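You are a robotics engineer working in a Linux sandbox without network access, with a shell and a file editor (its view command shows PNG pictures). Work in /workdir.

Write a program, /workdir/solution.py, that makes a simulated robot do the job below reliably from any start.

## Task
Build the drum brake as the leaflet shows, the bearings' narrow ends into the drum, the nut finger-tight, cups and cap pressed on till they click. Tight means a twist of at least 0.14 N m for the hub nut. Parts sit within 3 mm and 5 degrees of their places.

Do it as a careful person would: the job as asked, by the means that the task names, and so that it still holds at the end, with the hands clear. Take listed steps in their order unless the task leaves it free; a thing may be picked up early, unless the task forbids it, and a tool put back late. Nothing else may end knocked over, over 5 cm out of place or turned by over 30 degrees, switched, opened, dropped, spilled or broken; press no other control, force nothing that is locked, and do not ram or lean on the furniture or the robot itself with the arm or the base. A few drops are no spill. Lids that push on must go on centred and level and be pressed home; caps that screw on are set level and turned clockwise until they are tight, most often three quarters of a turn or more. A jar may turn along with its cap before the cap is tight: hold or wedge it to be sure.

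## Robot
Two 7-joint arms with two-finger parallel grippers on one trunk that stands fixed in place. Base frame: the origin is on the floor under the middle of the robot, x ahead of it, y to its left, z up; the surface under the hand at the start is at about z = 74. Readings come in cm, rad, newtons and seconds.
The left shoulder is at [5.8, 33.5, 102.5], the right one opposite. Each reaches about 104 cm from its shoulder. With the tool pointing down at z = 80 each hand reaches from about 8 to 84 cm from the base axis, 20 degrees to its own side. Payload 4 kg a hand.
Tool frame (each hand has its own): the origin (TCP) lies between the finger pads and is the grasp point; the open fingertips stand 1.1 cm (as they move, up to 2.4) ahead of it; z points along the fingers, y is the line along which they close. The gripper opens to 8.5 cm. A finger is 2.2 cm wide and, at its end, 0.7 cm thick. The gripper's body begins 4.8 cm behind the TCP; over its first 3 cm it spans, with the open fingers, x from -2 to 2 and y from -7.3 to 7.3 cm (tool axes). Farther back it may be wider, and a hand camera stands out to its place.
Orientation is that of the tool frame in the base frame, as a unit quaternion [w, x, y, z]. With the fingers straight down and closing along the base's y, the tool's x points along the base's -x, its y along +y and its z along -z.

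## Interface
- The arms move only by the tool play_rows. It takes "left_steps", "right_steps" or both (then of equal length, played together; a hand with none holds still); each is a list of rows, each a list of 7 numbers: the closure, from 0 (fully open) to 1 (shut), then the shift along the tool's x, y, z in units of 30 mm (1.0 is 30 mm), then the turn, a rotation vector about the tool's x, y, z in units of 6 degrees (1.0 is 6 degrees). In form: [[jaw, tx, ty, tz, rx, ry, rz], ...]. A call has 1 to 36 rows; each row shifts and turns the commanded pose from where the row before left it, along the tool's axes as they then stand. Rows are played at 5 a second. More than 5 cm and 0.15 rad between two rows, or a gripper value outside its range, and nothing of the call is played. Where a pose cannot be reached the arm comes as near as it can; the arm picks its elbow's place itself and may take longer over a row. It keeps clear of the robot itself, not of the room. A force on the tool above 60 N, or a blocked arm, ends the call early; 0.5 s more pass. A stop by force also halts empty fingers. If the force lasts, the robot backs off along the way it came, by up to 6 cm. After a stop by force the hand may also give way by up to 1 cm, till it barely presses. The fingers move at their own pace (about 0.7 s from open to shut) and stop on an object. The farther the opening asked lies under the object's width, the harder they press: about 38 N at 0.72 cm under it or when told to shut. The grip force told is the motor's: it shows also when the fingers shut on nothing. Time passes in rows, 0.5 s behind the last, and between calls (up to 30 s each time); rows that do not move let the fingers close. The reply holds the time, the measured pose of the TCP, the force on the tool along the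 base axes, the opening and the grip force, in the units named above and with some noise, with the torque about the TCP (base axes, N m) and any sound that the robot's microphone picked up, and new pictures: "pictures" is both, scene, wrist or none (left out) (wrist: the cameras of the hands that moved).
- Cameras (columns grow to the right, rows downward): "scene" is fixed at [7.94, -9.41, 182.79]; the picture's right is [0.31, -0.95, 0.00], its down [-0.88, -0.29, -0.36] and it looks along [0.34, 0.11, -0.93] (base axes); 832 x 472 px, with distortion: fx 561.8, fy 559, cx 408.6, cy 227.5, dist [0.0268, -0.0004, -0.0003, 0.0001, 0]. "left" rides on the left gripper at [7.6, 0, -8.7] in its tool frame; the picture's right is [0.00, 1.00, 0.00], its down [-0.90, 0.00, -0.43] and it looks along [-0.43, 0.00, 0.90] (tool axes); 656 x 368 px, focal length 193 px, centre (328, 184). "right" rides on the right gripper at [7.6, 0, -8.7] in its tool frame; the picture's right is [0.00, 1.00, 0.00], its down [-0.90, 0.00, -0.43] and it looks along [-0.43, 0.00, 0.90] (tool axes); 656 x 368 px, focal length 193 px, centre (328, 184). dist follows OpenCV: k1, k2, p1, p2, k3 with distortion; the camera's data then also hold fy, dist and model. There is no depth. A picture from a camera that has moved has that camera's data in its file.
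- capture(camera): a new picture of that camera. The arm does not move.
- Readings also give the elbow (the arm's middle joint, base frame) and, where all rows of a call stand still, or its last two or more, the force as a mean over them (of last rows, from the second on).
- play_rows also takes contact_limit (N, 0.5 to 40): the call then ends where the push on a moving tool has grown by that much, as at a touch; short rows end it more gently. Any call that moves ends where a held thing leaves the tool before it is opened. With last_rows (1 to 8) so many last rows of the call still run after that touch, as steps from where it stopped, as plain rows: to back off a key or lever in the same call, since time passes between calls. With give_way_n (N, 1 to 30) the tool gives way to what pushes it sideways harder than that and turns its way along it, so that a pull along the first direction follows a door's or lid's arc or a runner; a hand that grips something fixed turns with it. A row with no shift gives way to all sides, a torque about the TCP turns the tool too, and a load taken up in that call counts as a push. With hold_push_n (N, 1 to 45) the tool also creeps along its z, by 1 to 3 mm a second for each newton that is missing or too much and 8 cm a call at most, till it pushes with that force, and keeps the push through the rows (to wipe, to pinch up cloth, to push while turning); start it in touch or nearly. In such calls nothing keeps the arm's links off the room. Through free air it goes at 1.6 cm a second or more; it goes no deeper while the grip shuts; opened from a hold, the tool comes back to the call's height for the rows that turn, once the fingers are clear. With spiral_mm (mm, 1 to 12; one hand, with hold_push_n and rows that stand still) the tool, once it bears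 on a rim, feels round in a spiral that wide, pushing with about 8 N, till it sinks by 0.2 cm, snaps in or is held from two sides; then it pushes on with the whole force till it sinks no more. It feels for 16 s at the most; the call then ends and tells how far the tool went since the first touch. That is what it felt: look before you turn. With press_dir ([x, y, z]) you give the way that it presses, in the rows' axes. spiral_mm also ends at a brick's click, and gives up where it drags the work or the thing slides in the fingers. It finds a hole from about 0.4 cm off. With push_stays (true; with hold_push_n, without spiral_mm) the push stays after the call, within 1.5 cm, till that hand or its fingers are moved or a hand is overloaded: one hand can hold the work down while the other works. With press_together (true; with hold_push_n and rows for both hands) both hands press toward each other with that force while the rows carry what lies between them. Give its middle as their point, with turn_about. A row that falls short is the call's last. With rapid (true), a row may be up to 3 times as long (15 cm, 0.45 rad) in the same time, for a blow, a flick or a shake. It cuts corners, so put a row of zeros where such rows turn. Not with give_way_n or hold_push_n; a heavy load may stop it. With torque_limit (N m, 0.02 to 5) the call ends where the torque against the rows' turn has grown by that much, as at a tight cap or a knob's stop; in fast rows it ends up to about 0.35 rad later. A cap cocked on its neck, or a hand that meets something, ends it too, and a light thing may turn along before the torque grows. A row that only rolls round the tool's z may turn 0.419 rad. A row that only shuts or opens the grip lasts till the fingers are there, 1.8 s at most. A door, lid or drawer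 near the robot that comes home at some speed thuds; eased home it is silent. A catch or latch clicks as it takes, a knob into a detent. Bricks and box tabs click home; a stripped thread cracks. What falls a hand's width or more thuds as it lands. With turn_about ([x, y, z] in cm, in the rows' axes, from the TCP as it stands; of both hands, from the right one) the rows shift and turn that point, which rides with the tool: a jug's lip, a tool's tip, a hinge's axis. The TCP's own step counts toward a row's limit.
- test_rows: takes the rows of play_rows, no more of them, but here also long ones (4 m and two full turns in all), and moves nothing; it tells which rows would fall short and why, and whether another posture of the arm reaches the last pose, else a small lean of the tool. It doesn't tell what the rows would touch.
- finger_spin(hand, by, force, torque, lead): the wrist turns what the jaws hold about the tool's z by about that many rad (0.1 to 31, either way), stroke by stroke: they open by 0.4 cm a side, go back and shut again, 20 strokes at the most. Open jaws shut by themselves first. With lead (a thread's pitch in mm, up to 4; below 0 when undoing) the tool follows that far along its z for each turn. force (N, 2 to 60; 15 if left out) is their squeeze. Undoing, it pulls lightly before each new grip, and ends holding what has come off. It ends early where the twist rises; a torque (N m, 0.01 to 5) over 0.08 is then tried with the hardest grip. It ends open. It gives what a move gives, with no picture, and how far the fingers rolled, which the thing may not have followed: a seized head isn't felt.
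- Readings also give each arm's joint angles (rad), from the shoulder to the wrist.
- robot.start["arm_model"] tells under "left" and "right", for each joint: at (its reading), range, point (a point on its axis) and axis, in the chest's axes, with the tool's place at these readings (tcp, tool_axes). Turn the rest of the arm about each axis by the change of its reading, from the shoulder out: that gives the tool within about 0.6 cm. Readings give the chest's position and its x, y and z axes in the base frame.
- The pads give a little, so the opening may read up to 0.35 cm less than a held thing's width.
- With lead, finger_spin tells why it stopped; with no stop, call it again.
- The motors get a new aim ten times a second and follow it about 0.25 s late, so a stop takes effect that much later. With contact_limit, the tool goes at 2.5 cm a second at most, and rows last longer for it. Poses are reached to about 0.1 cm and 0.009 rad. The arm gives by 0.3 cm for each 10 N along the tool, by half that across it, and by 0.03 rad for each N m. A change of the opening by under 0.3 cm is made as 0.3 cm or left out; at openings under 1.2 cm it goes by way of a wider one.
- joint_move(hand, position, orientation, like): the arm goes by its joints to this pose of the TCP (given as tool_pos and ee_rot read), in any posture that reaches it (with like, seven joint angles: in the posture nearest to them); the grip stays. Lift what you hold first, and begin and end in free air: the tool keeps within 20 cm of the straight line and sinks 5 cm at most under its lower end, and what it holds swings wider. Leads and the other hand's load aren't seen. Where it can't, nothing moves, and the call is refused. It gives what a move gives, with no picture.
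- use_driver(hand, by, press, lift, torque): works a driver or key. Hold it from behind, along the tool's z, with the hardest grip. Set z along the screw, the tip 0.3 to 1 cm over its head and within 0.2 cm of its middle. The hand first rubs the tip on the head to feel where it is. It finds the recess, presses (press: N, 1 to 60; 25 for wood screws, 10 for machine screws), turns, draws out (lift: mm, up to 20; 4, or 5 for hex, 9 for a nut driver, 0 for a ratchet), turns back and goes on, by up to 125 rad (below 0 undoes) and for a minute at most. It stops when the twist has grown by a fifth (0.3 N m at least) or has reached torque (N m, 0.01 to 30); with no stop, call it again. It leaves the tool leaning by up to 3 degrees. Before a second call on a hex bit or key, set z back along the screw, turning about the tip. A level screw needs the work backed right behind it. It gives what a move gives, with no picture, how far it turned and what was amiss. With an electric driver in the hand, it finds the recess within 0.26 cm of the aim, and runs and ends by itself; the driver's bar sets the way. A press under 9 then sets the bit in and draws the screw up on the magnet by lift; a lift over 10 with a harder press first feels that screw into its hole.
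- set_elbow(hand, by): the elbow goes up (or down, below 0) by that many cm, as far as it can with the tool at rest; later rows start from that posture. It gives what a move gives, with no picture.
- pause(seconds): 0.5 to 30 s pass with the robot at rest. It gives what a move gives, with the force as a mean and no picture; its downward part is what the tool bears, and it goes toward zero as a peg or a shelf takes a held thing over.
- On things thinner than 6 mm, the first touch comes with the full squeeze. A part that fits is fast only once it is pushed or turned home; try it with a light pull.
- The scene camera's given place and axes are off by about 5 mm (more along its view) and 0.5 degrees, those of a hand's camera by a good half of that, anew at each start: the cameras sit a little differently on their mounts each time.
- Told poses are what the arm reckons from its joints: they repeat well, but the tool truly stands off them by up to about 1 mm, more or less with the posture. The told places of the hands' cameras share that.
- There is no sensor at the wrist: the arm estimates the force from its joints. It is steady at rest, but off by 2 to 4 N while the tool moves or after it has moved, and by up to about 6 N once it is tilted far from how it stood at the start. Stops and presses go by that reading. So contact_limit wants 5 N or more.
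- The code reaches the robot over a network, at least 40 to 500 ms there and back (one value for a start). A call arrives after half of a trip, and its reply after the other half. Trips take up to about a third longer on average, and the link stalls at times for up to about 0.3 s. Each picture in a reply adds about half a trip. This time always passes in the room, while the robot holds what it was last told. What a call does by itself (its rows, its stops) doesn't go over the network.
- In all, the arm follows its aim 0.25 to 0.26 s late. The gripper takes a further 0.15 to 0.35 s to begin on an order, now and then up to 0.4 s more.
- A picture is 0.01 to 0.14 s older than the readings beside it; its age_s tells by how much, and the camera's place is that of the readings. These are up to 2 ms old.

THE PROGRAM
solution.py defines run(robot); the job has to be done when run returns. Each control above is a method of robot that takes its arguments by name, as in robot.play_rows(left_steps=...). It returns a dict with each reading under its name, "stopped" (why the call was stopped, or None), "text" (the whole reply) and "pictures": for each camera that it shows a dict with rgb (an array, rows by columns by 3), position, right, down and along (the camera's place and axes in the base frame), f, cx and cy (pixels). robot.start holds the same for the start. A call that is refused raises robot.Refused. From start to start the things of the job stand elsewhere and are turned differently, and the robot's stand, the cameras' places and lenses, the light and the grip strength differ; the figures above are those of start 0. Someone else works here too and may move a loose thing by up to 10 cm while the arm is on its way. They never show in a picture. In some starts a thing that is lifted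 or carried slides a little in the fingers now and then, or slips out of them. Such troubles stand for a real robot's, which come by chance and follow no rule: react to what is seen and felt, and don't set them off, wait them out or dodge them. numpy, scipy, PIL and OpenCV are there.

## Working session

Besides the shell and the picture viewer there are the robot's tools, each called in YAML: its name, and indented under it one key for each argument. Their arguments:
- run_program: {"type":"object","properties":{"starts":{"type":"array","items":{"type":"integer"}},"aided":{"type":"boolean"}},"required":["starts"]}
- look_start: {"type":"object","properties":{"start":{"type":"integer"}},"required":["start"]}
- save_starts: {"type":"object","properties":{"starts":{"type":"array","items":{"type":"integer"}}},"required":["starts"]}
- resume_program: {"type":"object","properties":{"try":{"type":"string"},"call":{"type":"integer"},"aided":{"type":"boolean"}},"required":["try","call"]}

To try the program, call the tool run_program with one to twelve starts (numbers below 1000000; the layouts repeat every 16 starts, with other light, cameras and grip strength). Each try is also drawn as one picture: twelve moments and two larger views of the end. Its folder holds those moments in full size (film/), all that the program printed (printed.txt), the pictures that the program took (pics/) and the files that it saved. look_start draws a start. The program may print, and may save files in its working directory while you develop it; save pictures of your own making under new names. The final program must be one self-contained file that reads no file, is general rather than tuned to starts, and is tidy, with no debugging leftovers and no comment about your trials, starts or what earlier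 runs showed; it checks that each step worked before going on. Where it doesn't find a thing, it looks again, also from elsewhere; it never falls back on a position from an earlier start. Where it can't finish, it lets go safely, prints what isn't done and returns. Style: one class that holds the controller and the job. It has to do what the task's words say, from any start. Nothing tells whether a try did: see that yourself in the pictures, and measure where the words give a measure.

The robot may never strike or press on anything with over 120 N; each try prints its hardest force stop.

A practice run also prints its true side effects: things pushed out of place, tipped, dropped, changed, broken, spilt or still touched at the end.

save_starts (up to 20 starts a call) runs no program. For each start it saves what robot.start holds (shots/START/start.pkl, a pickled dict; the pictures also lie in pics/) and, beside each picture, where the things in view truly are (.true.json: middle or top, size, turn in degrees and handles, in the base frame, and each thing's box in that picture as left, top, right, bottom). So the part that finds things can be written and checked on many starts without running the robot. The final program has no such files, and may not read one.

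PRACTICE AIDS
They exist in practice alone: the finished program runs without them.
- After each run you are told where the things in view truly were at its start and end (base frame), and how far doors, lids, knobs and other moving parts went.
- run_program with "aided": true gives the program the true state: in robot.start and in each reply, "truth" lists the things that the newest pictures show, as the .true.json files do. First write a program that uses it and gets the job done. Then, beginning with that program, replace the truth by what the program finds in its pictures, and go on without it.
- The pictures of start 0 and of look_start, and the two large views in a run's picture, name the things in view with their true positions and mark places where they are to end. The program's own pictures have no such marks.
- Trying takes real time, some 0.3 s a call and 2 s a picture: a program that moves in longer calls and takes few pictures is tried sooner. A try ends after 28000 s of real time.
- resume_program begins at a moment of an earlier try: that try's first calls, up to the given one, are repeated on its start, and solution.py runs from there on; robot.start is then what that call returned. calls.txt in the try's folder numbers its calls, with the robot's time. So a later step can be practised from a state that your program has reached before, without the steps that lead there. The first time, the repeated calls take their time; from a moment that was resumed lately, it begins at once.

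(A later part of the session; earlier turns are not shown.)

```bash
cd /workdir && ls && wc -l src/*.py && cat mk.sh && cat src/a_core.py
```

```text
__pycache__
arm.py
dims.py
dimsX.pkl
dimsX2.pkl
dimsX_cam.pkl
dimsX_tool.pkl
ex1.py
ex2.py
ex3.py
ex3b.py
ex4.py
ex5.py
ex5_twohand.py
ex6.py
ex7.py
geo.py
jt.py
lib.py
mk.sh
o.sh
pics
rs.py
runs
sh.py
shots
show.sh
sl.py
sm.py
solution.py
src
src_v1
src_v2
st.py
start0
t1.py
t10.py
t11.py
t12.py
t13.py
t14.py
t15.py
t2.py
t3.py
t4.py
t5.py
t6.py
t7.py
t8.py
t9.py
v
vw.py
xlib.py
  448 src/a_core.py
  293 src/b_parts.py
  730 src/c_robot.py
   50 src/z_dev.py
 1521 total
#!/bin/bash
# mk.sh dev | final
cd /workdir
if [ "$1" = final ]; then cat src/[a-y]_*.py | grep -v '^ *#D ' > solution.py
else cat src/[a-z]_*.py $2 | sed -E 's/^( *)#D /\1/' > solution.py; fi
python3 -m py_compile solution.py && wc -l solution.py
"""Builds the drum brake of the leaflet with two arms.

Lengths are in cm, forces in N and angles in degrees. A pose is a 4 x 4 matrix.
Parts are found by fitting the edges of simple solid models to the hand cameras' pictures.
"""
from collections import namedtuple
from itertools import cycle, product

import cv2
import numpy as np
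from scipy import ndimage
from scipy.optimize import linear_sum_assignment
from scipy.spatial import cKDTree
from scipy.spatial.transform import Rotation


# ---------------------------------------------------------------- poses

def shift(x=0.0, y=0.0, z=0.0):
    pose = np.eye(4)
    pose[:3, 3] = x, y, z
    return pose


def turn(axis, degrees):
    pose = np.eye(4)
    pose[:3, :3] = Rotation.from_euler(axis, degrees, degrees=True).as_matrix()
    return pose


def nudge(vector):
    """The pose that shifts by vector[:3] and turns by the rotation vector vector[3:] (rad)."""
    pose = shift(*vector[:3])
    pose[:3, :3] = cv2.Rodrigues(np.array(vector[3:], float))[0]
    return pose


def inverse(pose):
    result = np.eye(4)
    result[:3, :3] = pose[:3, :3].T
    result[:3, 3] = -pose[:3, 3] @ pose[:3, :3]
    return result


def apply(pose, points):
    return np.asarray(points, float) @ pose[:3, :3].T + pose[:3, 3]


def rotvec(pose):
    return Rotation.from_matrix(pose[:3, :3]).as_rotvec()


def yaw_of(pose):
    """The turn about the vertical, read from the y axis, so that it serves for tools and parts alike."""
    return np.degrees(np.arctan2(-pose[0, 1], pose[1, 1]))


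def tilt_of(pose):
    return np.degrees(np.arccos(np.clip(pose[2, 2], -1, 1)))


def angle_between(first, second):
    return np.degrees(np.linalg.norm(rotvec(inverse(first) @ second)))


def wrap(angle, period=360.0):
    return (angle + period / 2) % period - period / 2


def distance(first, second):
    return np.linalg.norm(first[:3, 3] - second[:3, 3])


def upright(x, y, z, yaw):
    """The pose of a tool that points down. At yaw 0 its camera is on the robot's side."""
    return shift(x, y, z) @ turn("z", yaw) @ turn("y", 180)


def route(start, *legs):
    """The poses, one for each row, along legs that are each a goal and the longest step toward it."""
    poses = []
    for goal, step in legs:
        way, spin = goal[:3, 3] - start[:3, 3], rotvec(inverse(start) @ goal)
        count = 1 + int(max(np.linalg.norm(way) / step, np.linalg.norm(spin) / min(0.14, 0.06 * step)))
        poses += [shift(*way * share) @ start @ nudge([0, 0, 0, *spin * share])
                  for share in np.arange(1, count + 1) / count]
        start = goal
    return poses


# ---------------------------------------------------------------- solid models

# An outline that is turned about z by +-span degrees (round) or drawn along z over span (not round).
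Solid = namedtuple("Solid", "round outline span pose")
# A picture with its edge directions (grain), the camera's pose and the solids that stand in its sight.
View = namedtuple("View", "image grain tool camera focal centre screens")


def lathe(outline, pose=np.eye(4), arc=180.0):
    return Solid(True, np.array(outline, float), arc, pose)


def tube(radius, low, high, bore=0.0, pose=np.eye(4), arc=180.0):
    return lathe([(bore, low), (radius, low), (radius, high), (bore, high)], pose, arc)


def prism(outline, low, high, pose=np.eye(4)):
    return Solid(False, np.array(outline, float), (low, high), pose)


def block(half_x, half_y, low, high, pose=np.eye(4)):
    return prism([(-half_x, -half_y), (half_x, -half_y), (half_x, half_y), (-half_x, half_y)], low, high, pose)


def arc_points(radius, first, last, count):
    angles = np.radians(np.linspace(first, last, count))
    return radius * np.column_stack([np.cos(angles), np.sin(angles)])


def placed(pose, solids):
    return [solid._replace(pose=pose @ solid.pose) for solid in solids]


def bounds(solid):
    low, high = solid.outline.min(0), solid.outline.max(0)
    if not solid.round:
        return np.array([*low, solid.span[0]]), np.array([*high, solid.span[1]])
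    back = min(low[0] * np.cos(np.radians(solid.span)), high[0] * np.cos(np.radians(solid.span)))
    return np.array([back, -high[0], low[1]]), np.array([high[0], high[0], high[1]])


def inside(solid, points):
    """Which of the points, given in the solid's own frame, lie in it."""
    x, y, z = np.moveaxis(points, -1, 0)
    if solid.round:
        a, b = np.hypot(x, y), z
        within = x >= a * np.cos(np.radians(solid.span)) - 1e-9
    else:
        a, b = x, y
        within = (z > solid.span[0]) & (z < solid.span[1])
    odd = np.zeros(a.shape, bool)
    for (a0, b0), (a1, b1) in zip(solid.outline, np.roll(solid.outline, 1, 0)):
        if b0 != b1:
            odd ^= ((b0 > b) != (b1 > b)) & (a < a0 + (b - b0) * (a1 - a0) / (b1 - b0))
    return odd & within


def hidden(points, eye, solids):
    """Which of the points have one of the solids between them and the eye."""
    result = np.zeros(len(points), bool)
    for solid in solids:
        back = inverse(solid.pose)
        start = apply(back, points)
        way = apply(back, eye) - start
        length = np.linalg.norm(way, axis=1)
        way = way / length[:, None] + 1e-12
        ends = (np.array(bounds(solid))[:, None] - start) / way
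        near, far = np.maximum(ends.min(0).max(1), 0.03), np.minimum(ends.max(0).min(1), length)
        rays = np.flatnonzero((far > near) & ~result)
        if len(rays):
            steps = int(np.clip((far - near)[rays].max() / 0.15, 6, 40))
            depth = near[rays, None] + (far - near)[rays, None] * np.linspace(0.002, 0.998, steps)
            result[rays] = inside(solid, start[rays, None] + depth[..., None] * way[rays, None]).any(1)
    return result


def solid_edges(solid, eye, spacing):
    """Points and tangents along a solid's sharp edges and along its outline as seen from the eye."""
    pieces = []

    def line(start, end):
        start, end = np.array(start), np.array(end)
        length = np.linalg.norm(end - start)
        count = max(1, int(length / spacing + 0.37))
        share = (np.arange(count)[:, None] + 0.5) / count
        pieces.append(np.hstack([start + share * (end - start), np.tile((end - start) / length, (count, 1))]))

    corners, following = solid.outline, np.roll(solid.outline, -1, 0)
    heading = np.degrees(np.arctan2(*(following - corners).T))
    sharp = np.abs(wrap(heading - np.roll(heading, 1))) > 20
    if solid.round:
        eye = apply(inverse(solid.pose), eye)
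        arc = np.radians(solid.span)
        for (r, z), (r1, z1), is_sharp in zip(corners, following, sharp):
            if r > 0 and is_sharp:
                count = max(12, int(2 * arc * r / spacing))
                angles = arc * (2 * (np.arange(count) + 0.5) / count - 1)
                c, s = np.cos(angles), np.sin(angles)
                pieces.append(np.column_stack([r * c, r * s, z + 0 * c, -s, c, 0 * c]))
            sides = [-arc, arc] if solid.span < 180 else []
            if z1 > z and r + r1 > 0:
                graze = (r + (r1 - r) * (eye[2] - z) / (z1 - z)) / (np.hypot(eye[0], eye[1]) + 1e-9)
                if abs(graze) < 1:
                    sides += [wrap(np.arctan2(eye[1], eye[0]) + k * np.arccos(graze), 2 * np.pi) for k in (-1, 1)]
            for angle in sides:
                if abs(angle) <= arc:
                    c, s = 1.001 * np.cos(angle), 1.001 * np.sin(angle)
                    line((r * c, r * s, z), (r1 * c, r1 * s, z1))
    else:
        for corner, after, is_sharp in zip(corners, following, sharp):
            for z in solid.span:
                line((*corner, z), (*after, z))
            if is_sharp:
                line((*corner, solid.span[0]), (*corner, solid.span[1]))
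    both = np.vstack(pieces)
    return np.hstack([apply(solid.pose, both[:, :3]), both[:, 3:] @ solid.pose[:3, :3].T])


def model_edges(solids, eye, spacing):
    return np.vstack([solid_edges(solid, eye, spacing) for solid in solids])


def surface_points(solids):
    return model_edges(solids, np.array([0, 0, 200.0]), 0.3)[:, :3]


def tip_reach(gap):
    """How far the fingertips stand ahead of the TCP at this opening."""
    return np.sqrt(5.75 ** 2 - (gap / 2 - 0.57) ** 2) - 3.3


def hold_at(tips, width):
    """The tool's pose that has its fingertips at this pose as they span the width."""
    return tips @ shift(z=-tip_reach(width))


def gripper_solids(gap, margin):
    """The fingers, their links and the palm in the tool's frame, grown by the margin."""
    y, z, m = gap / 2, tip_reach(gap), margin
    side_on = np.array([[0, 0, 1, 0], [1, 0, 0, 0], [0, 1, 0, 0], [0, 0, 0, 1.0]])
    shapes = [
        (1.1, [(y - m, z + m), (y + 0.75 + m, z + m), (y + 1.3 + m, z - 3.8), (y - m, z - 3.8)]),
        (1.4, [(y - m, z - 3.4 + m), (y + 1.3 + m, z - 3.4 + m), (y + 3.2 + m, z - 4.6),
               (6.8 + m, -7.3), (6.8, -9.0), (y - m, z - 5.7)]),
        (1.95, [(y + 0.1 - m, z - 3.8 + m), (y + 1.4 + m, z - 3.8 + m), (y + 1.4 + m, z - 5.0),
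                (2.0 + m, -8.2), (0.7 - m, -7.4)])]
    solids = [prism(outline, -half - m, half + m, turn("z", angle) @ side_on)
              for half, outline in shapes for angle in (0, 180)]
    return solids + [block(3.0, 1.5, -9.0, -6.3 + m), tube(3.8, -12.0, -7.0 + m)]


# ---------------------------------------------------------------- fitting models to pictures

def project(view, points):
    """The pixels of points that are given in the camera's frame."""
    return view.centre + view.focal * points[..., :2] / np.maximum(points[..., 2:], 0.5)


def screened(view, solids):
    return view._replace(screens=view.screens + solids)


def sample(image, pixels):
    """The image's values at an array (rows, columns, 2) of pixel places."""
    return cv2.remap(image, pixels.astype(np.float32), None, cv2.INTER_CUBIC, borderMode=cv2.BORDER_REPLICATE)


def edge_pixels(view, pose, edges):
    """Where the edge points lie in the picture, and their unit normals there."""
    seen = inverse(view.camera) @ pose
    pixels = project(view, apply(seen, edges[:, :3]))
    along = project(view, apply(seen, edges[:, :3] + 0.01 * edges[:, 3:])) - pixels
    return pixels, along[:, ::-1] * (1, -1) / (np.linalg.norm(along, axis=1, keepdims=True) + 1e-9)


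def in_sight(view, solids, pose, points):
    seen = apply(inverse(view.camera) @ pose, points)
    pixels = project(view, seen)
    ok = (seen[:, 2] > 2) & np.all((pixels > 4) & (pixels < np.array(view.image.shape[1::-1]) - 5), 1)
    ok[ok] = ~hidden(apply(pose, points[ok]), view.camera[:3, 3], placed(pose, solids) + view.screens)
    return ok


def find_edges(view, pixels, normals, reach):
    """The offset along each normal of the nearest clear edge within reach, and that edge's strength."""
    offsets = np.arange(-reach - 1.0, reach + 1.01, 0.5)
    places = pixels[:, None] + offsets[None, :, None] * normals[:, None]
    along = (normals[:, ::-1] * (1, -1))[:, None]
    profile = sum(sample(view.image, places + k * along) for k in (-0.8, 0, 0.8)) / 3
    slope = np.linalg.norm(profile[:, 2:] - profile[:, :-2], axis=2)
    before, here, after = slope[:, :-2], slope[:, 1:-1], slope[:, 2:]
    offsets = offsets[2:-2]
    merit = ((here >= before) & (here > after)) * here / (here + 20) * np.exp(-0.7 * (offsets / reach) ** 2)
    pick = np.arange(len(pixels)), merit.argmax(1)
    bend = np.minimum(before[pick] - 2 * here[pick] + after[pick], -1e-6)
    fine = np.clip(0.25 * (before[pick] - after[pick]) / bend, -0.25, 0.25)
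    return offsets[pick[1]] + fine, here[pick] * (merit[pick] > 0)


def crowded(pixels, normals):
    """Which edge points have another edge running so close beside them that the two blur into one."""
    first, second = cKDTree(pixels).query_pairs(2.2, output_type="ndarray").T
    apart = pixels[second] - pixels[first]
    beside = np.minimum(*(np.abs((apart * normals[k]).sum(1)) for k in (first, second))) > 0.45
    beside &= np.abs((normals[first] * normals[second]).sum(1)) > 0.93
    result = np.zeros(len(pixels), bool)
    result[first[beside]] = result[second[beside]] = True
    return result


def grain_of(image):
    """For each pixel, the direction of its edge as a doubled angle, with a length from 0 (flat) to 1."""
    gx, gy = (cv2.Scharr(image, cv2.CV_32F, k, 1 - k) / 32 for k in (1, 0))
    xx, yy, xy = (gx * gx).sum(2), (gy * gy).sum(2), (gx * gy).sum(2)
    return np.dstack([xx - yy, 2 * xy]) / (xx + yy + 30)[..., None]


def visible_edges(view, solids, pose, pixels_apart=2.0):
    eye = apply(inverse(pose), view.camera[:3, 3])
    edges = model_edges(solids, eye, pixels_apart * np.linalg.norm(eye) / view.focal)
    return edges[in_sight(view, solids, pose, edges[:, :3])]


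def agreement(view, pixels, normals):
    """How well the picture's edges run along the model's (-1 to 1), for rows of places of its edge points."""
    doubled = np.column_stack([normals[:, 0] ** 2 - normals[:, 1] ** 2, 2 * normals[:, 0] * normals[:, 1]])
    return (sample(view.grain, pixels) * doubled).sum(2)


def support(views, solids, pose, strict=False):
    """How well the pictures bear out the model at this pose: about 0 by chance, 1 at best.

    If strict, only edges within a pixel of the model's count, which tells parts of like shape apart.
    """
    total, count = 0.0, 10
    for view in views:
        edges = visible_edges(view, solids, pose)
        if len(edges):
            pixels, normals = edge_pixels(view, pose, edges)
            scores = agreement(view, pixels[None], normals)[0]
            if strict:
                offsets, strengths = find_edges(view, pixels, normals, 2.0)
                scores *= (strengths > 0) * np.exp(-2 * offsets ** 2)
            total, count = total + scores.sum(), count + len(edges)
    return total / count


def sweep(view, solids, poses, radius, step, plane=np.eye(3)[:2]):
    """Tries the poses at shifts in the plane, up to the radius; gives the best support and its pose."""
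    line = step * np.arange(-int(radius / step), int(radius / step) + 1)
    x, y = np.meshgrid(line, line)
    shifts = np.dstack([x, y])[np.hypot(x, y) <= radius] @ plane
    best = 0.0, poses[0]
    for pose in poses:
        edges = visible_edges(view, solids, pose)
        edges = edges[::1 + len(edges) // 400]
        if len(edges):
            seen = inverse(view.camera)
            points = apply(seen @ pose, edges[:, :3]) + (shifts @ seen[:3, :3].T)[:, None]
            normals = edge_pixels(view, pose, edges)[1]
            scores = agreement(view, project(view, points), normals).sum(1) / (len(edges) + 10)
            if scores.max() > best[0]:
                best = float(scores.max()), shift(*shifts[scores.argmax()]) @ pose
    return best


def fit(sights, spread, reaches=(3.0, 2.0, 1.5, 1.5)):
    """Finds the parameters, expected within their spread of zero, that lay the models' edges on the pictures'.

    Each sight is a view, a model and a function that gives the model's pose from the parameters.
    """
    values = np.zeros(len(spread))
    prior = 1 / np.square(spread)
    for reach in reaches:
        slopes, offsets, weights = [], [], []
        for view, solids, pose_of in sights:
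            pose = pose_of(values)
            edges = visible_edges(view, solids, pose)
            if len(edges) == 0:
                continue
            pixels, normals = edge_pixels(view, pose, edges)
            offset, strength = find_edges(view, pixels, normals, reach)
            moved = [project(view, apply(inverse(view.camera) @ pose_of(values + step), edges[:, :3]))
                     for step in 1e-5 * np.eye(len(values))]
            slopes.append(((moved - pixels) * normals).sum(2).T / 1e-5)
            offsets.append(offset)
            weights.append(strength ** 2 / (strength ** 2 + 64) * np.where(crowded(pixels, normals), 0.1, 1))
        if not slopes:
            break
        slopes, offsets, weights = np.vstack(slopes), np.concatenate(offsets), np.concatenate(weights)
        change = np.zeros(len(values))
        for scale in np.geomspace(1.5 * reach, 0.7, 6):
            trust = weights / (1 + ((offsets - slopes @ change) / scale) ** 2) ** 2
            change = np.linalg.solve(slopes.T @ (slopes * trust[:, None]) + np.diag(prior),
                                     slopes.T @ (trust * offsets) - prior * values)
        values = values + change
    return values


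def refine(views, solids, pose, spread, reaches=(3.0, 2.0, 1.5, 1.5)):
    """The model's pose in the views; spread holds the expected shifts (cm) and turns (degrees) in its frame."""
    spread = np.maximum([*spread[:3], *np.radians(spread[3:])], 1e-5)
    return pose @ nudge(fit([(view, solids, lambda v: pose @ nudge(v)) for view in views], spread, reaches))


# ---------------------------------------------------------------- searching the table

CELL = 0.25
AREA = np.dstack(np.meshgrid(np.arange(24, 79, CELL), np.arange(-62, 62, CELL), indexing="ij"))


def top_view(view, image, height):
    """The image's values over the area at this height; not a number where it is out of the picture."""
    points = apply(inverse(view.camera), np.dstack([AREA, np.full(AREA.shape[:2], height)]))
    return cv2.remap(image, project(view, points).astype(np.float32), None, cv2.INTER_LINEAR,
                     borderValue=(np.nan,) * 3)


def colour_masks(view, table):
    """For each colour, how surely each pixel shows it rather than the table top; not a number behind a screen."""
    red, green, blue = np.log(cv2.split(view.image + 8))
    tone = cv2.GaussianBlur(np.dstack([red - green, green - blue, (red + green + blue) / 3]), (0, 0), 0.7)
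    for solid in view.screens:
        corners = apply(inverse(view.camera), solid_edges(solid, view.camera[:3, 3], 0.5)[:, :3])
        cv2.fillConvexPoly(tone, cv2.convexHull(project(view, corners).astype(np.int32)), (np.nan,) * 3)
    tones = top_view(view, tone, table)
    tone -= np.median(tones[tones[..., 0] >= np.nanmedian(tones[..., 0])], 0)
    red, green = np.clip(5 * tone[..., 0] - 1, 0, 1), np.clip(-5 * tone[..., 0] - 1.5, 0, 1)
    strange = np.clip(2 * np.linalg.norm(tone / np.float32([0.12, 0.2, 0.67]), axis=2) - 0.9, 0, 1)
    return {"red": red, "green": green, "metal": strange * (1 - red) * (1 - green)}


def relief(solids):
    """The model's height over each cell round its origin; 0 beside it."""
    corners = surface_points(solids)
    cells = int((np.hypot(corners[:, 0], corners[:, 1]).max() + 1.5) / CELL)
    line = CELL * np.arange(-cells, cells + 1)
    points = np.stack(np.meshgrid(line, line, np.arange(0.1, corners[:, 2].max(), 0.2), indexing="ij"), -1)
    filled = np.any([inside(solid, apply(inverse(solid.pose), points)) for solid in solids], 0)
    return (filled * points[..., 2]).max(2)


def likely_places(views, masks, solids, period, table):
    """The few poses at which the model's outline best matches a patch of the masks, and how well (0 to 1)."""
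    heights = relief(solids)
    body = heights > 0
    level = table + np.median(heights[body])
    cover = np.nan_to_num(np.fmin.reduce([top_view(view, mask, level) for view, mask in zip(views, masks)]))
    away = CELL * ndimage.distance_transform_edt(~ndimage.binary_fill_holes(body))
    ring = (away > 0.3) & (away < 1.1)
    template = (body / body.sum() - ring / ring.sum()).astype(np.float32)
    yaws = np.arange(0, max(period, 1), 5)
    matches = np.dstack([cv2.filter2D(cover, -1, ndimage.rotate(template, yaw, reshape=False, order=1))
                         for yaw in yaws])
    best = matches.max(2)
    peaks = np.argwhere((best == ndimage.maximum_filter(best, 13)) & (best > 0.25))
    peaks = sorted(map(tuple, peaks), key=lambda cell: -best[cell])[:10]
    return [(best[cell], shift(*AREA[cell], table) @ turn("z", yaws[matches[cell].argmax()])) for cell in peaks]
```

```bash
cd /workdir && cat src/b_parts.py
```

```text
# ---------------------------------------------------------------- the brake and its parts

ALONG_X = np.array([[0, 0, 1, 0], [1, 0, 0, 0], [0, 1, 0, 0], [0, 0, 0, 1.0]])
ALONG_Y = turn("x", 90)

TABLE = 74.0
SIDES = {"left": 1, "right": -1}
WRIST_RANGE = 140
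GRAZE = -0.15  # the height at which the fingertips just bear on what a thin part lies on
SEEN = 0.3  # the least support for a model that is really there
FAINT = 0.2  # the same for a part that the fingers can feel as well

# The plate's frame has its origin in the middle of its top face and x toward the cylinder's socket.
PLATE_RADIUS, PLATE_HEIGHT = 10.2, 5.0
SPINDLE_TOP = 9.2
PIN_Y, PIN_TOP = 7.0, 3.45
PEG_X, PEG_Y, PEG_TOP = 4.05, 5.67, 2.8
SOCKET_X = 6.41
WEB_TOP = 1.65
REST_HEIGHT = 1.2

PLATE = [
    tube(PLATE_RADIUS, -0.3, 0),
    lathe([(0, 0), (1.79, 0), (1.79, 1.2), (1.24, 1.2), (1.24, 2.75), (0.845, 3.5), (0.845, 7.2), (0.795, 7.22),
           (0.795, 8.98), (0.62, SPINDLE_TOP), (0, SPINDLE_TOP)]),
    prism([(-2.66, 0), (2.66, 0), (2.66, 2.13), (2.27, 2.55), (-2.27, 2.55), (-2.66, 2.13)], -7.36, -5.34, ALONG_X),
    *(tube(0.15, 0, PIN_TOP, pose=shift(0, side * PIN_Y)) for side in (-1, 1)),
    *(block(0.155, 2.0, 0, 0.5, shift(SOCKET_X + side * 1.355)) for side in (-1, 1)),
    *(block(1.2, 0.155, 0, 0.5, shift(SOCKET_X, side * 1.855)) for side in (-1, 1))]

STAND = [block(7.5, 7.5, -PLATE_HEIGHT, 1.2 - PLATE_HEIGHT)]

CYLINDER = [
    block(0.9, 1.5, 0, 0.6),
    lathe([(0, -2.66), (0.64, -2.66), (1.06, -2.16), (1.06, -1.77), (1.135, -1.77), (1.135, 1.77), (1.06, 1.77),
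           (1.06, 2.16), (0.64, 2.66), (0, 2.66)], shift(z=1.71) @ ALONG_Y),
    tube(0.37, 2.6, 3.11),
    tube(0.17, 3.11, 3.55)]

SHOE = placed(shift(0, -PIN_Y) @ turn("z", 90), [
    tube(8.46, 0, 3.0, 8.2, arc=63.9),
    tube(8.85, 0.1, 2.9, 8.46, arc=56.0),
    prism(np.vstack([arc_points(8.2, -70.6, 70.6, 25), arc_points(5.58, 60.8, -60.8, 19)]), 1.35, WEB_TOP),
    *(tube(0.24, low, low + 0.02, pose=shift(PIN_Y)) for low in (1.35, WEB_TOP - 0.02)),
    *(tube(0.2, WEB_TOP, PEG_TOP, pose=shift(PEG_Y, side * PEG_X)) for side in (-1, 1))])

EYES = [solid for side in (-1, 1) for solid in (
    tube(0.685, 0.15, 0.53, 0.305, shift(0, side * PEG_Y)), block(0.27, 0.65, 0.15, 0.53, shift(0, side * 4.37)))]
STRUT = EYES + [block(0.39, 3.73, 0.1, 1.07), tube(0.72, -0.24, 0.24, pose=shift(z=0.81) @ ALONG_Y)]
RETURN_SPRING = EYES + [tube(0.56, -3.75, 3.75, pose=shift(z=0.6) @ ALONG_Y)]

DRUM = [
    lathe([(9.1, 0), (9.63, 0), (9.63, 4.29), (2.79, 4.29), (2.79, 5.84), (2.35, 5.84), (2.35, 6.67), (2.11, 6.67),
           (2.05, 5.29), (1.5, 5.28), (1.32, 5.28), (1.32, 2.0)]),
    *(lathe([(0, 4.29), (0.57, 4.29), (0.57, 6.31), (0.51, 6.46), (0, 6.46)], turn("z", angle) @ shift(5.2))
      for angle in (45, 135, 225, 315))]

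SPRING = [tube(0.63, 0, 1.02, 0.43)]
CUP = [tube(0.905, 0, 0.76, 0.21)]
LARGE_BEARING = [lathe([(1.284, 0), (2.2, 0), (1.89, 1.34), (1.284, 1.34)])]
SMALL_BEARING = [lathe([(0.876, 0), (1.52, 0), (1.89, 1.13), (0.876, 1.13)])]
WASHER = [tube(1.81, 0, 0.28, 0.856)]
WASHER_REST = [block(1.5, 0.5, -REST_HEIGHT, 0, shift(0, side * 1.1)) for side in (-1, 1)]
NUT = [prism(arc_points(1.395, 0, 300, 6), 0, 1.29), tube(0.81, 1.27, 1.29)]
CAP = [lathe([(0, 3.35), (2.55, 3.35), (2.55, 0), (2.75, 0), (2.75, 3.39), (2.6, 3.645), (0, 3.8)])]

# period: the turn after which the part looks the same (0 if round). width: what the fingers span on it.
# fall: how it lies, if that is not the right way up.
Kind = namedtuple("Kind", "solids period colour width fall", defaults=[None])
KINDS = {
    "wheel cylinder": Kind(CYLINDER, 180, "metal", 5.3),
    "shoe": Kind(SHOE, 360, "metal", 0.75),
    "hold-down spring": Kind(SPRING, 0, "red", 1.35),
    "spring cup": Kind(CUP, 0, "metal", 1.75),
    "strut": Kind(STRUT, 180, "metal", 0.85),
    "return spring": Kind(RETURN_SPRING, 180, "green", 1.2),
    "large bearing": Kind(LARGE_BEARING, 0, "metal", 4.5),
    "drum": Kind(DRUM, 90, "metal", 1.12),
    "small bearing": Kind(SMALL_BEARING, 0, "metal", 3.85),
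    "washer": Kind(WASHER, 0, "metal", 3.45),
    "nut": Kind(NUT, 60, "metal", 2.4),
    "cap": Kind(CAP, 0, "metal", 5.45),
}

# A part that lies loose: its pose in the base frame and, unless it is on the bare table, the model of what it lies on.
Part = namedtuple("Part", "name kind pose rest")

# seat: the part's place on the plate. entry: how far over its seat it first meets what guides it there.
# drop: the least and the greatest height over its seat at which it is let go.
# tips and yaw: where the fingertips hold it, in the seat's frame.
Step = namedtuple("Step", "name seat entry drop tips yaw")
STEPS = [
    Step("wheel cylinder", shift(SOCKET_X), 0.5, (-0.15, 0.28), (0, 0, 0.9), 180),
    *(Step("shoe", turn("z", yaw) @ shift(0, PIN_Y), 2.1, (-0.15, 1.4), (0, 1.5, 1.85), 0) for yaw in (0, 180)),
    *(Step("hold-down spring", shift(0, side * PIN_Y, WEB_TOP), 1.8, (-0.05, 0.6), (0, -0.5 * side, 0.06), 90)
      for side in (1, -1)),
    *(Step("spring cup", shift(0, side * PIN_Y, 2.85), 0.6, (0, 0.33), (0, 0, 0.06), 90) for side in (1, -1)),
    Step("strut", shift(PEG_X, 0, 1.72), 0.95, (-0.15, 0.4), (0, 3.3, 0.06), 90),
    Step("return spring", shift(-PEG_X, 0, 1.72), 0.95, (0.15, 0.5), (0, 3.6, 0.06), 90),
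    Step("large bearing", shift(z=1.2), 8.0, (0.85, 3.0), (0, 0, 0), 0),
    Step("drum", shift(z=0.3), 8.9, (-0.5, 0.3), None, None),
    Step("small bearing", shift(z=5.6), 3.6, (1.4, 3.35), (0, 0, 0.1), 0),
    Step("washer", shift(z=6.9), 2.3, (0.9, 1.35), (0, 0, -0.5), 0),
    Step("nut", shift(z=7.25), 1.95, (0.7, 1.25), (0, 0, 0.3), 0),
    Step("cap", shift(z=6.15), 3.05, (-0.15, 0.5), (0, 0, 1.6), 90),
]

# The hands' holds on two opposite studs of the drum, which is too heavy for one. The left leans out of the way.
DRUM_GRASPS = {
    "right": hold_at(turn("z", -45) @ upright(5.2, 0, 4.45, 180), 1.12),
    "left": hold_at(turn("z", 135) @ upright(5.0, 0, 5.0, 0) @ turn("y", 30), 1.12),
}
BESIDE_DRUM = upright(40, 8, 98, 135)  # where the left hand turns, clear of the right one

# The parts that are pressed home from above: the opening of the fingers and the height of the part's top.
PRESSES = {"spring cup": (0, 0.67), "large bearing": (2.65, 1.39), "small bearing": (1.9, 1.15), "washer": (1.9, 0.2),
           "cap": (0, 3.7)}
CLICKING = ("spring cup", "cap")

# The ways in which a dropped part may come to lie. lie: its pose in a level frame on the table.
# first: the fingertips' pose in that frame, and the width, with which one hand picks it up.
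# second: the same in the part's own frame for the other hand, which takes it over the right way up.
Fall = namedtuple("Fall", "name period lie first second")
FALLS = [
    Fall("wheel cylinder", 360, shift(z=1.135) @ turn("y", 85) @ shift(z=-1.71),
         (upright(0, 0, 0.35, 0), 5.3), (upright(0, 0, 0.9, 90), 2.27)),
    Fall("shoe", 360, shift(z=3) @ turn("y", 180), (upright(0, 1.5, 1.85, 0), 0.75), (upright(0, 1.5, 1.85, 0), 0.75)),
    *(Fall("shoe", 360, shift(0, -1.5, 1.85) @ turn("x", -90) @ turn("z", rock),
           (upright(-2.3, 0, 0.06, 0), 2.95), (upright(3.2, 0.9, 1.85, -22), 0.75)) for rock in (-7, 7)),
    Fall("strut", 360, shift(-0.6, 0, 0.7) @ turn("y", 90),
         (upright(0, -2.6, 0.06, 90), 1.0), (upright(0, 2.6, 0.06, 90), 0.85)),
    *(Fall("return spring", 360, shift(z=0.6) @ turn("y", roll) @ shift(z=-0.6),
           (upright(0, -2.6, 0.06, 90), 1.2), (upright(0, 2.6, 0.06, 90), 1.2)) for roll in (100, 180)),
    Fall("large bearing", 0, shift(z=1.4) @ turn("y", 180), (upright(0, 0, 0.1, 0), 4.5), (upright(0, 0, -0.4, 90), 4.5)),
    Fall("small bearing", 0, shift(z=1.15) @ turn("y", 180),
         (upright(0, 0, GRAZE, 0), 3.75), (upright(0, 0, 0.1, 90), 3.85)),
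    Fall("cap", 0, shift(z=3.8) @ turn("y", 180), (upright(0, 0, 1.6, 0), 5.45), (upright(0, 0, 1.6, 90), 5.45)),
    Fall("cap", 360, shift(-1.8, 0, 2.75) @ turn("y", 90),
         (upright(0, 0, 1.9, 0), 5.45), (upright(0, 0, 1.6, 90), 5.45)),
]
MEETING = shift(42, 0, 100)  # where one hand passes a part to the other


def ways_to_lie(name):
    """The kinds of a part that has been dropped: the right way up or fallen over."""
    kind = KINDS[name]
    return [kind] + [Kind(placed(fall.lie, kind.solids), fall.period, kind.colour, fall.first[1], fall)
                     for fall in FALLS if fall.name == name]


def offering(hand, other):
    """The pose in which a hand holds a part out to the other one, given that one's pose in its own frame."""
    inward = (0, 0, 1) - other[:3, 2]
    down = (0, 0, 1) + other[:3, 2] if other[2, 2] > -0.8 else (-1, 0, 0)
    axes = Rotation.align_vectors([(0, -SIDES[hand], 0), (0, 0, -1)], [inward, down])[0]
    return MEETING @ nudge([0, 0, 0, *axes.as_rotvec()]) @ shift(*-other[:3, 3] / 2)


def slid_drum(left, right):
    """The drum's change of pose as its studs slide down by so much in the left and the right hand."""
    tilt = turn("z", 45) @ turn("x", np.degrees((right - left) / 10.4)) @ turn("z", -45)
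    return shift(z=5.5 - (left + right) / 2) @ tilt @ shift(z=-5.5)


def pad_solids(gap):
    """The two finger pads in the tool's frame."""
    tip = tip_reach(gap)
    outline = [(-1.1, tip - 3.75), (1.1, tip - 3.75), (1.1, tip - 0.2), (0.9, tip), (-0.9, tip), (-1.1, tip - 0.2)]
    return [prism(outline, gap / 2, gap / 2 + 0.72, turn("z", angle) @ ALONG_Y) for angle in (0, 180)]


def crowding(tool, gap, points):
    """How near the points come to the gripper and its camera: 0 if they are well clear, over 100 if they touch."""
    points = apply(inverse(tool), points)
    points = points[np.linalg.norm(points, axis=1) < 16]
    cost = 0
    for margin, weight in ((0.9, 1), (0.5, 3), (0.25, 10), (0.05, 100)):
        solids = gripper_solids(gap, margin) + [block(3.5 + margin, 4.5 + margin, -13, -6.5 + margin, shift(6.5))]
        if not any(inside(solid, apply(inverse(solid.pose), points)).any() for solid in solids):
            break
        cost += weight
    return cost


def fitting_holds(step, hand, seat, lowest):
    """The tool's poses, in the part's frame, with which this hand can bring the part to its seat."""
    kind = KINDS[step.name]
    hold = hold_at(upright(*step.tips[:2], max(step.tips[2], lowest), step.yaw), kind.width)
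    holds = [hold, turn("z", 180) @ hold if kind.period == 180 else hold @ turn("z", 180)]
    holds = [hold for hold in holds if abs(wrist_yaw(hand, seat @ hold)) < WRIST_RANGE]
    return holds[:2 if kind.period == 360 else 1]


def makeshift_holds(step):
    """Holds, each with its width, that serve to fetch a part out of a tight place.

    They take it at other points too, near the edge of the pads or with a leaning tool.
    """
    kind, (_, y, z) = KINDS[step.name], step.tips
    tips = upright(0, y if kind.period else 0, max(z, GRAZE), step.yaw)
    pinches = [(tips, kind.width)]
    if step.name == "wheel cylinder":
        pinches += [(tips @ turn("z", 90) @ shift(x), 2.27) for x in (-0.6, 0.6)]
    elif step.name == "shoe":
        pinches += [(shift(0, -PIN_Y) @ turn("z", yaw) @ shift(0, PIN_Y) @ tips, kind.width) for yaw in (-18, 18)]
    elif kind.period == 180:
        pinches += [(shift(0, 1.6 - y) @ tips, kind.width)]
    ways = [shift(-0.7), shift(0.7), *(shift(-0.25) @ turn("y", lean) @ shift(0.9) for lean in (35, 55))]
    return [(hold_at(tips @ turn("z", yaw) @ way, width), width)
            for tips, width in pinches for yaw in ((0, 180) if kind.period > 90 else (0,)) for way in ways]


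def turned(part, yaw):
    """The part turned about its own axis on what it lies on."""
    return part._replace(pose=part.pose @ turn("z", yaw), rest=placed(turn("z", -yaw), part.rest))


def wrist_yaw(hand, tool):
    """The tool's yaw from the middle of the wrist's range, which turns along as the arm swings to the side."""
    return wrap(yaw_of(tool) - 115 * SIDES[hand] - 1.5 * tool[1, 3])


def locate(views, kind, pose, spread):
    """The support and the pose of a part that is near this pose."""
    pose = refine(views, kind.solids, pose, (*spread[:5], spread[5] if kind.period else 0))
    return support(views, kind.solids, pose), pose


def settle(views, part, radius):
    """The part where the views best show it, lying level within the radius of its supposed place."""
    kind, pose = part.kind, part.pose
    solids, period = kind.solids + part.rest, 180 if part.rest else kind.period
    size = max(np.abs(apply(solid.pose, bounds(solid))[:, :2]).max() for solid in solids)
    pixel = distance(views[0].camera, pose) / views[0].focal
    step = np.degrees(1.5 * pixel / size)
    steps = int((10 if kind.period > 90 else period / 2) / step + 0.5)
    pose = sweep(views[0], solids, [pose @ turn("z", step * k) for k in range(-steps, steps + 1)], radius, pixel)[1]
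    return part._replace(pose=refine(views, solids, pose, (0.2, 0.2, 0.01, 0, 0, 2 * bool(period)), (2.5, 1.5, 1.5)))


def settle_dropped(view, part, radius):
    """As settle, for a part that may have fallen over: of its ways to lie, the one with the most edges borne out."""
    def evidence(guess):
        count = len(visible_edges(view, guess.kind.solids, guess.pose))
        return count * (support([view], guess.kind.solids, guess.pose, strict=True) - 0.1)

    kinds = ways_to_lie(part.name)
    best = max((settle([view], turned(part, yaw)._replace(kind=kind), radius)
                for kind in kinds for yaw in range(0, kind.period or 1, 180)), key=evidence)
    #D log("NOTE lies", [round(evidence(best._replace(kind=kind)), 1) for kind in kinds])
    return max((best._replace(kind=kind) for kind in kinds), key=evidence)


def overlap(first, second):
    """Whether two parts would be in each other's place."""
    for part, other in ((first, second), (second, first)):
        points = apply(part.pose, surface_points(part.kind.solids))
        if np.linalg.norm(points[:, :2] - other.pose[:2, 3], axis=1).min() < 0.5:
            return True
    return np.linalg.norm((first.pose - second.pose)[:2, 3]) < 1.2


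def find_parts(views, names, table, doubted, dropped):
    """The parts of these names that the views show on the table.

    Finds at the doubted poses count for less. Parts with the dropped names may have fallen over.
    """
    masks = [colour_masks(view, table) for view in views]
    models = [(name, kind, []) for name in dict.fromkeys(names) for kind in ways_to_lie(name)
              if name in dropped or not kind.fall]
    models += [(name, KINDS[name], WASHER_REST) for name in names if name == "washer"]
    candidates = []
    for name, kind, rest in models:
        colour = [mask[kind.colour] for mask in masks]
        for match, pose in likely_places(views, colour, kind.solids, kind.period, table + REST_HEIGHT * bool(rest)):
            near = sorted(views, key=lambda view: -len(visible_edges(view, kind.solids, pose)))[:3]
            part = settle(near, Part(name, kind, pose, rest), 0.8)
            if support(near, kind.solids, part.pose) > SEEN + 0.08:
                score = sum(support(near, kind.solids + under, part.pose, strict=True) for under in ([], rest))
                doubts = sum(distance(part.pose, other) < 1 for other in doubted)
                candidates.append((match * score ** 2 / 2 ** doubts, part))
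    #D DEV["cand"] = candidates
    spots = []
    for merit, part in sorted(candidates, key=lambda candidate: -candidate[0]):
        readings = next((readings for best, readings in spots if overlap(best, part)), None)
        if readings:
            readings.setdefault(part.name, (merit, part))
        else:
            spots.append((part, {part.name: (merit, part)}))
    merits = np.array([[readings.get(name, [0])[0] for _, readings in spots] for name in names])
    return [spots[k][1][names[n]][1] for n, k in zip(*linear_sum_assignment(-merits)) if merits[n, k]]
```

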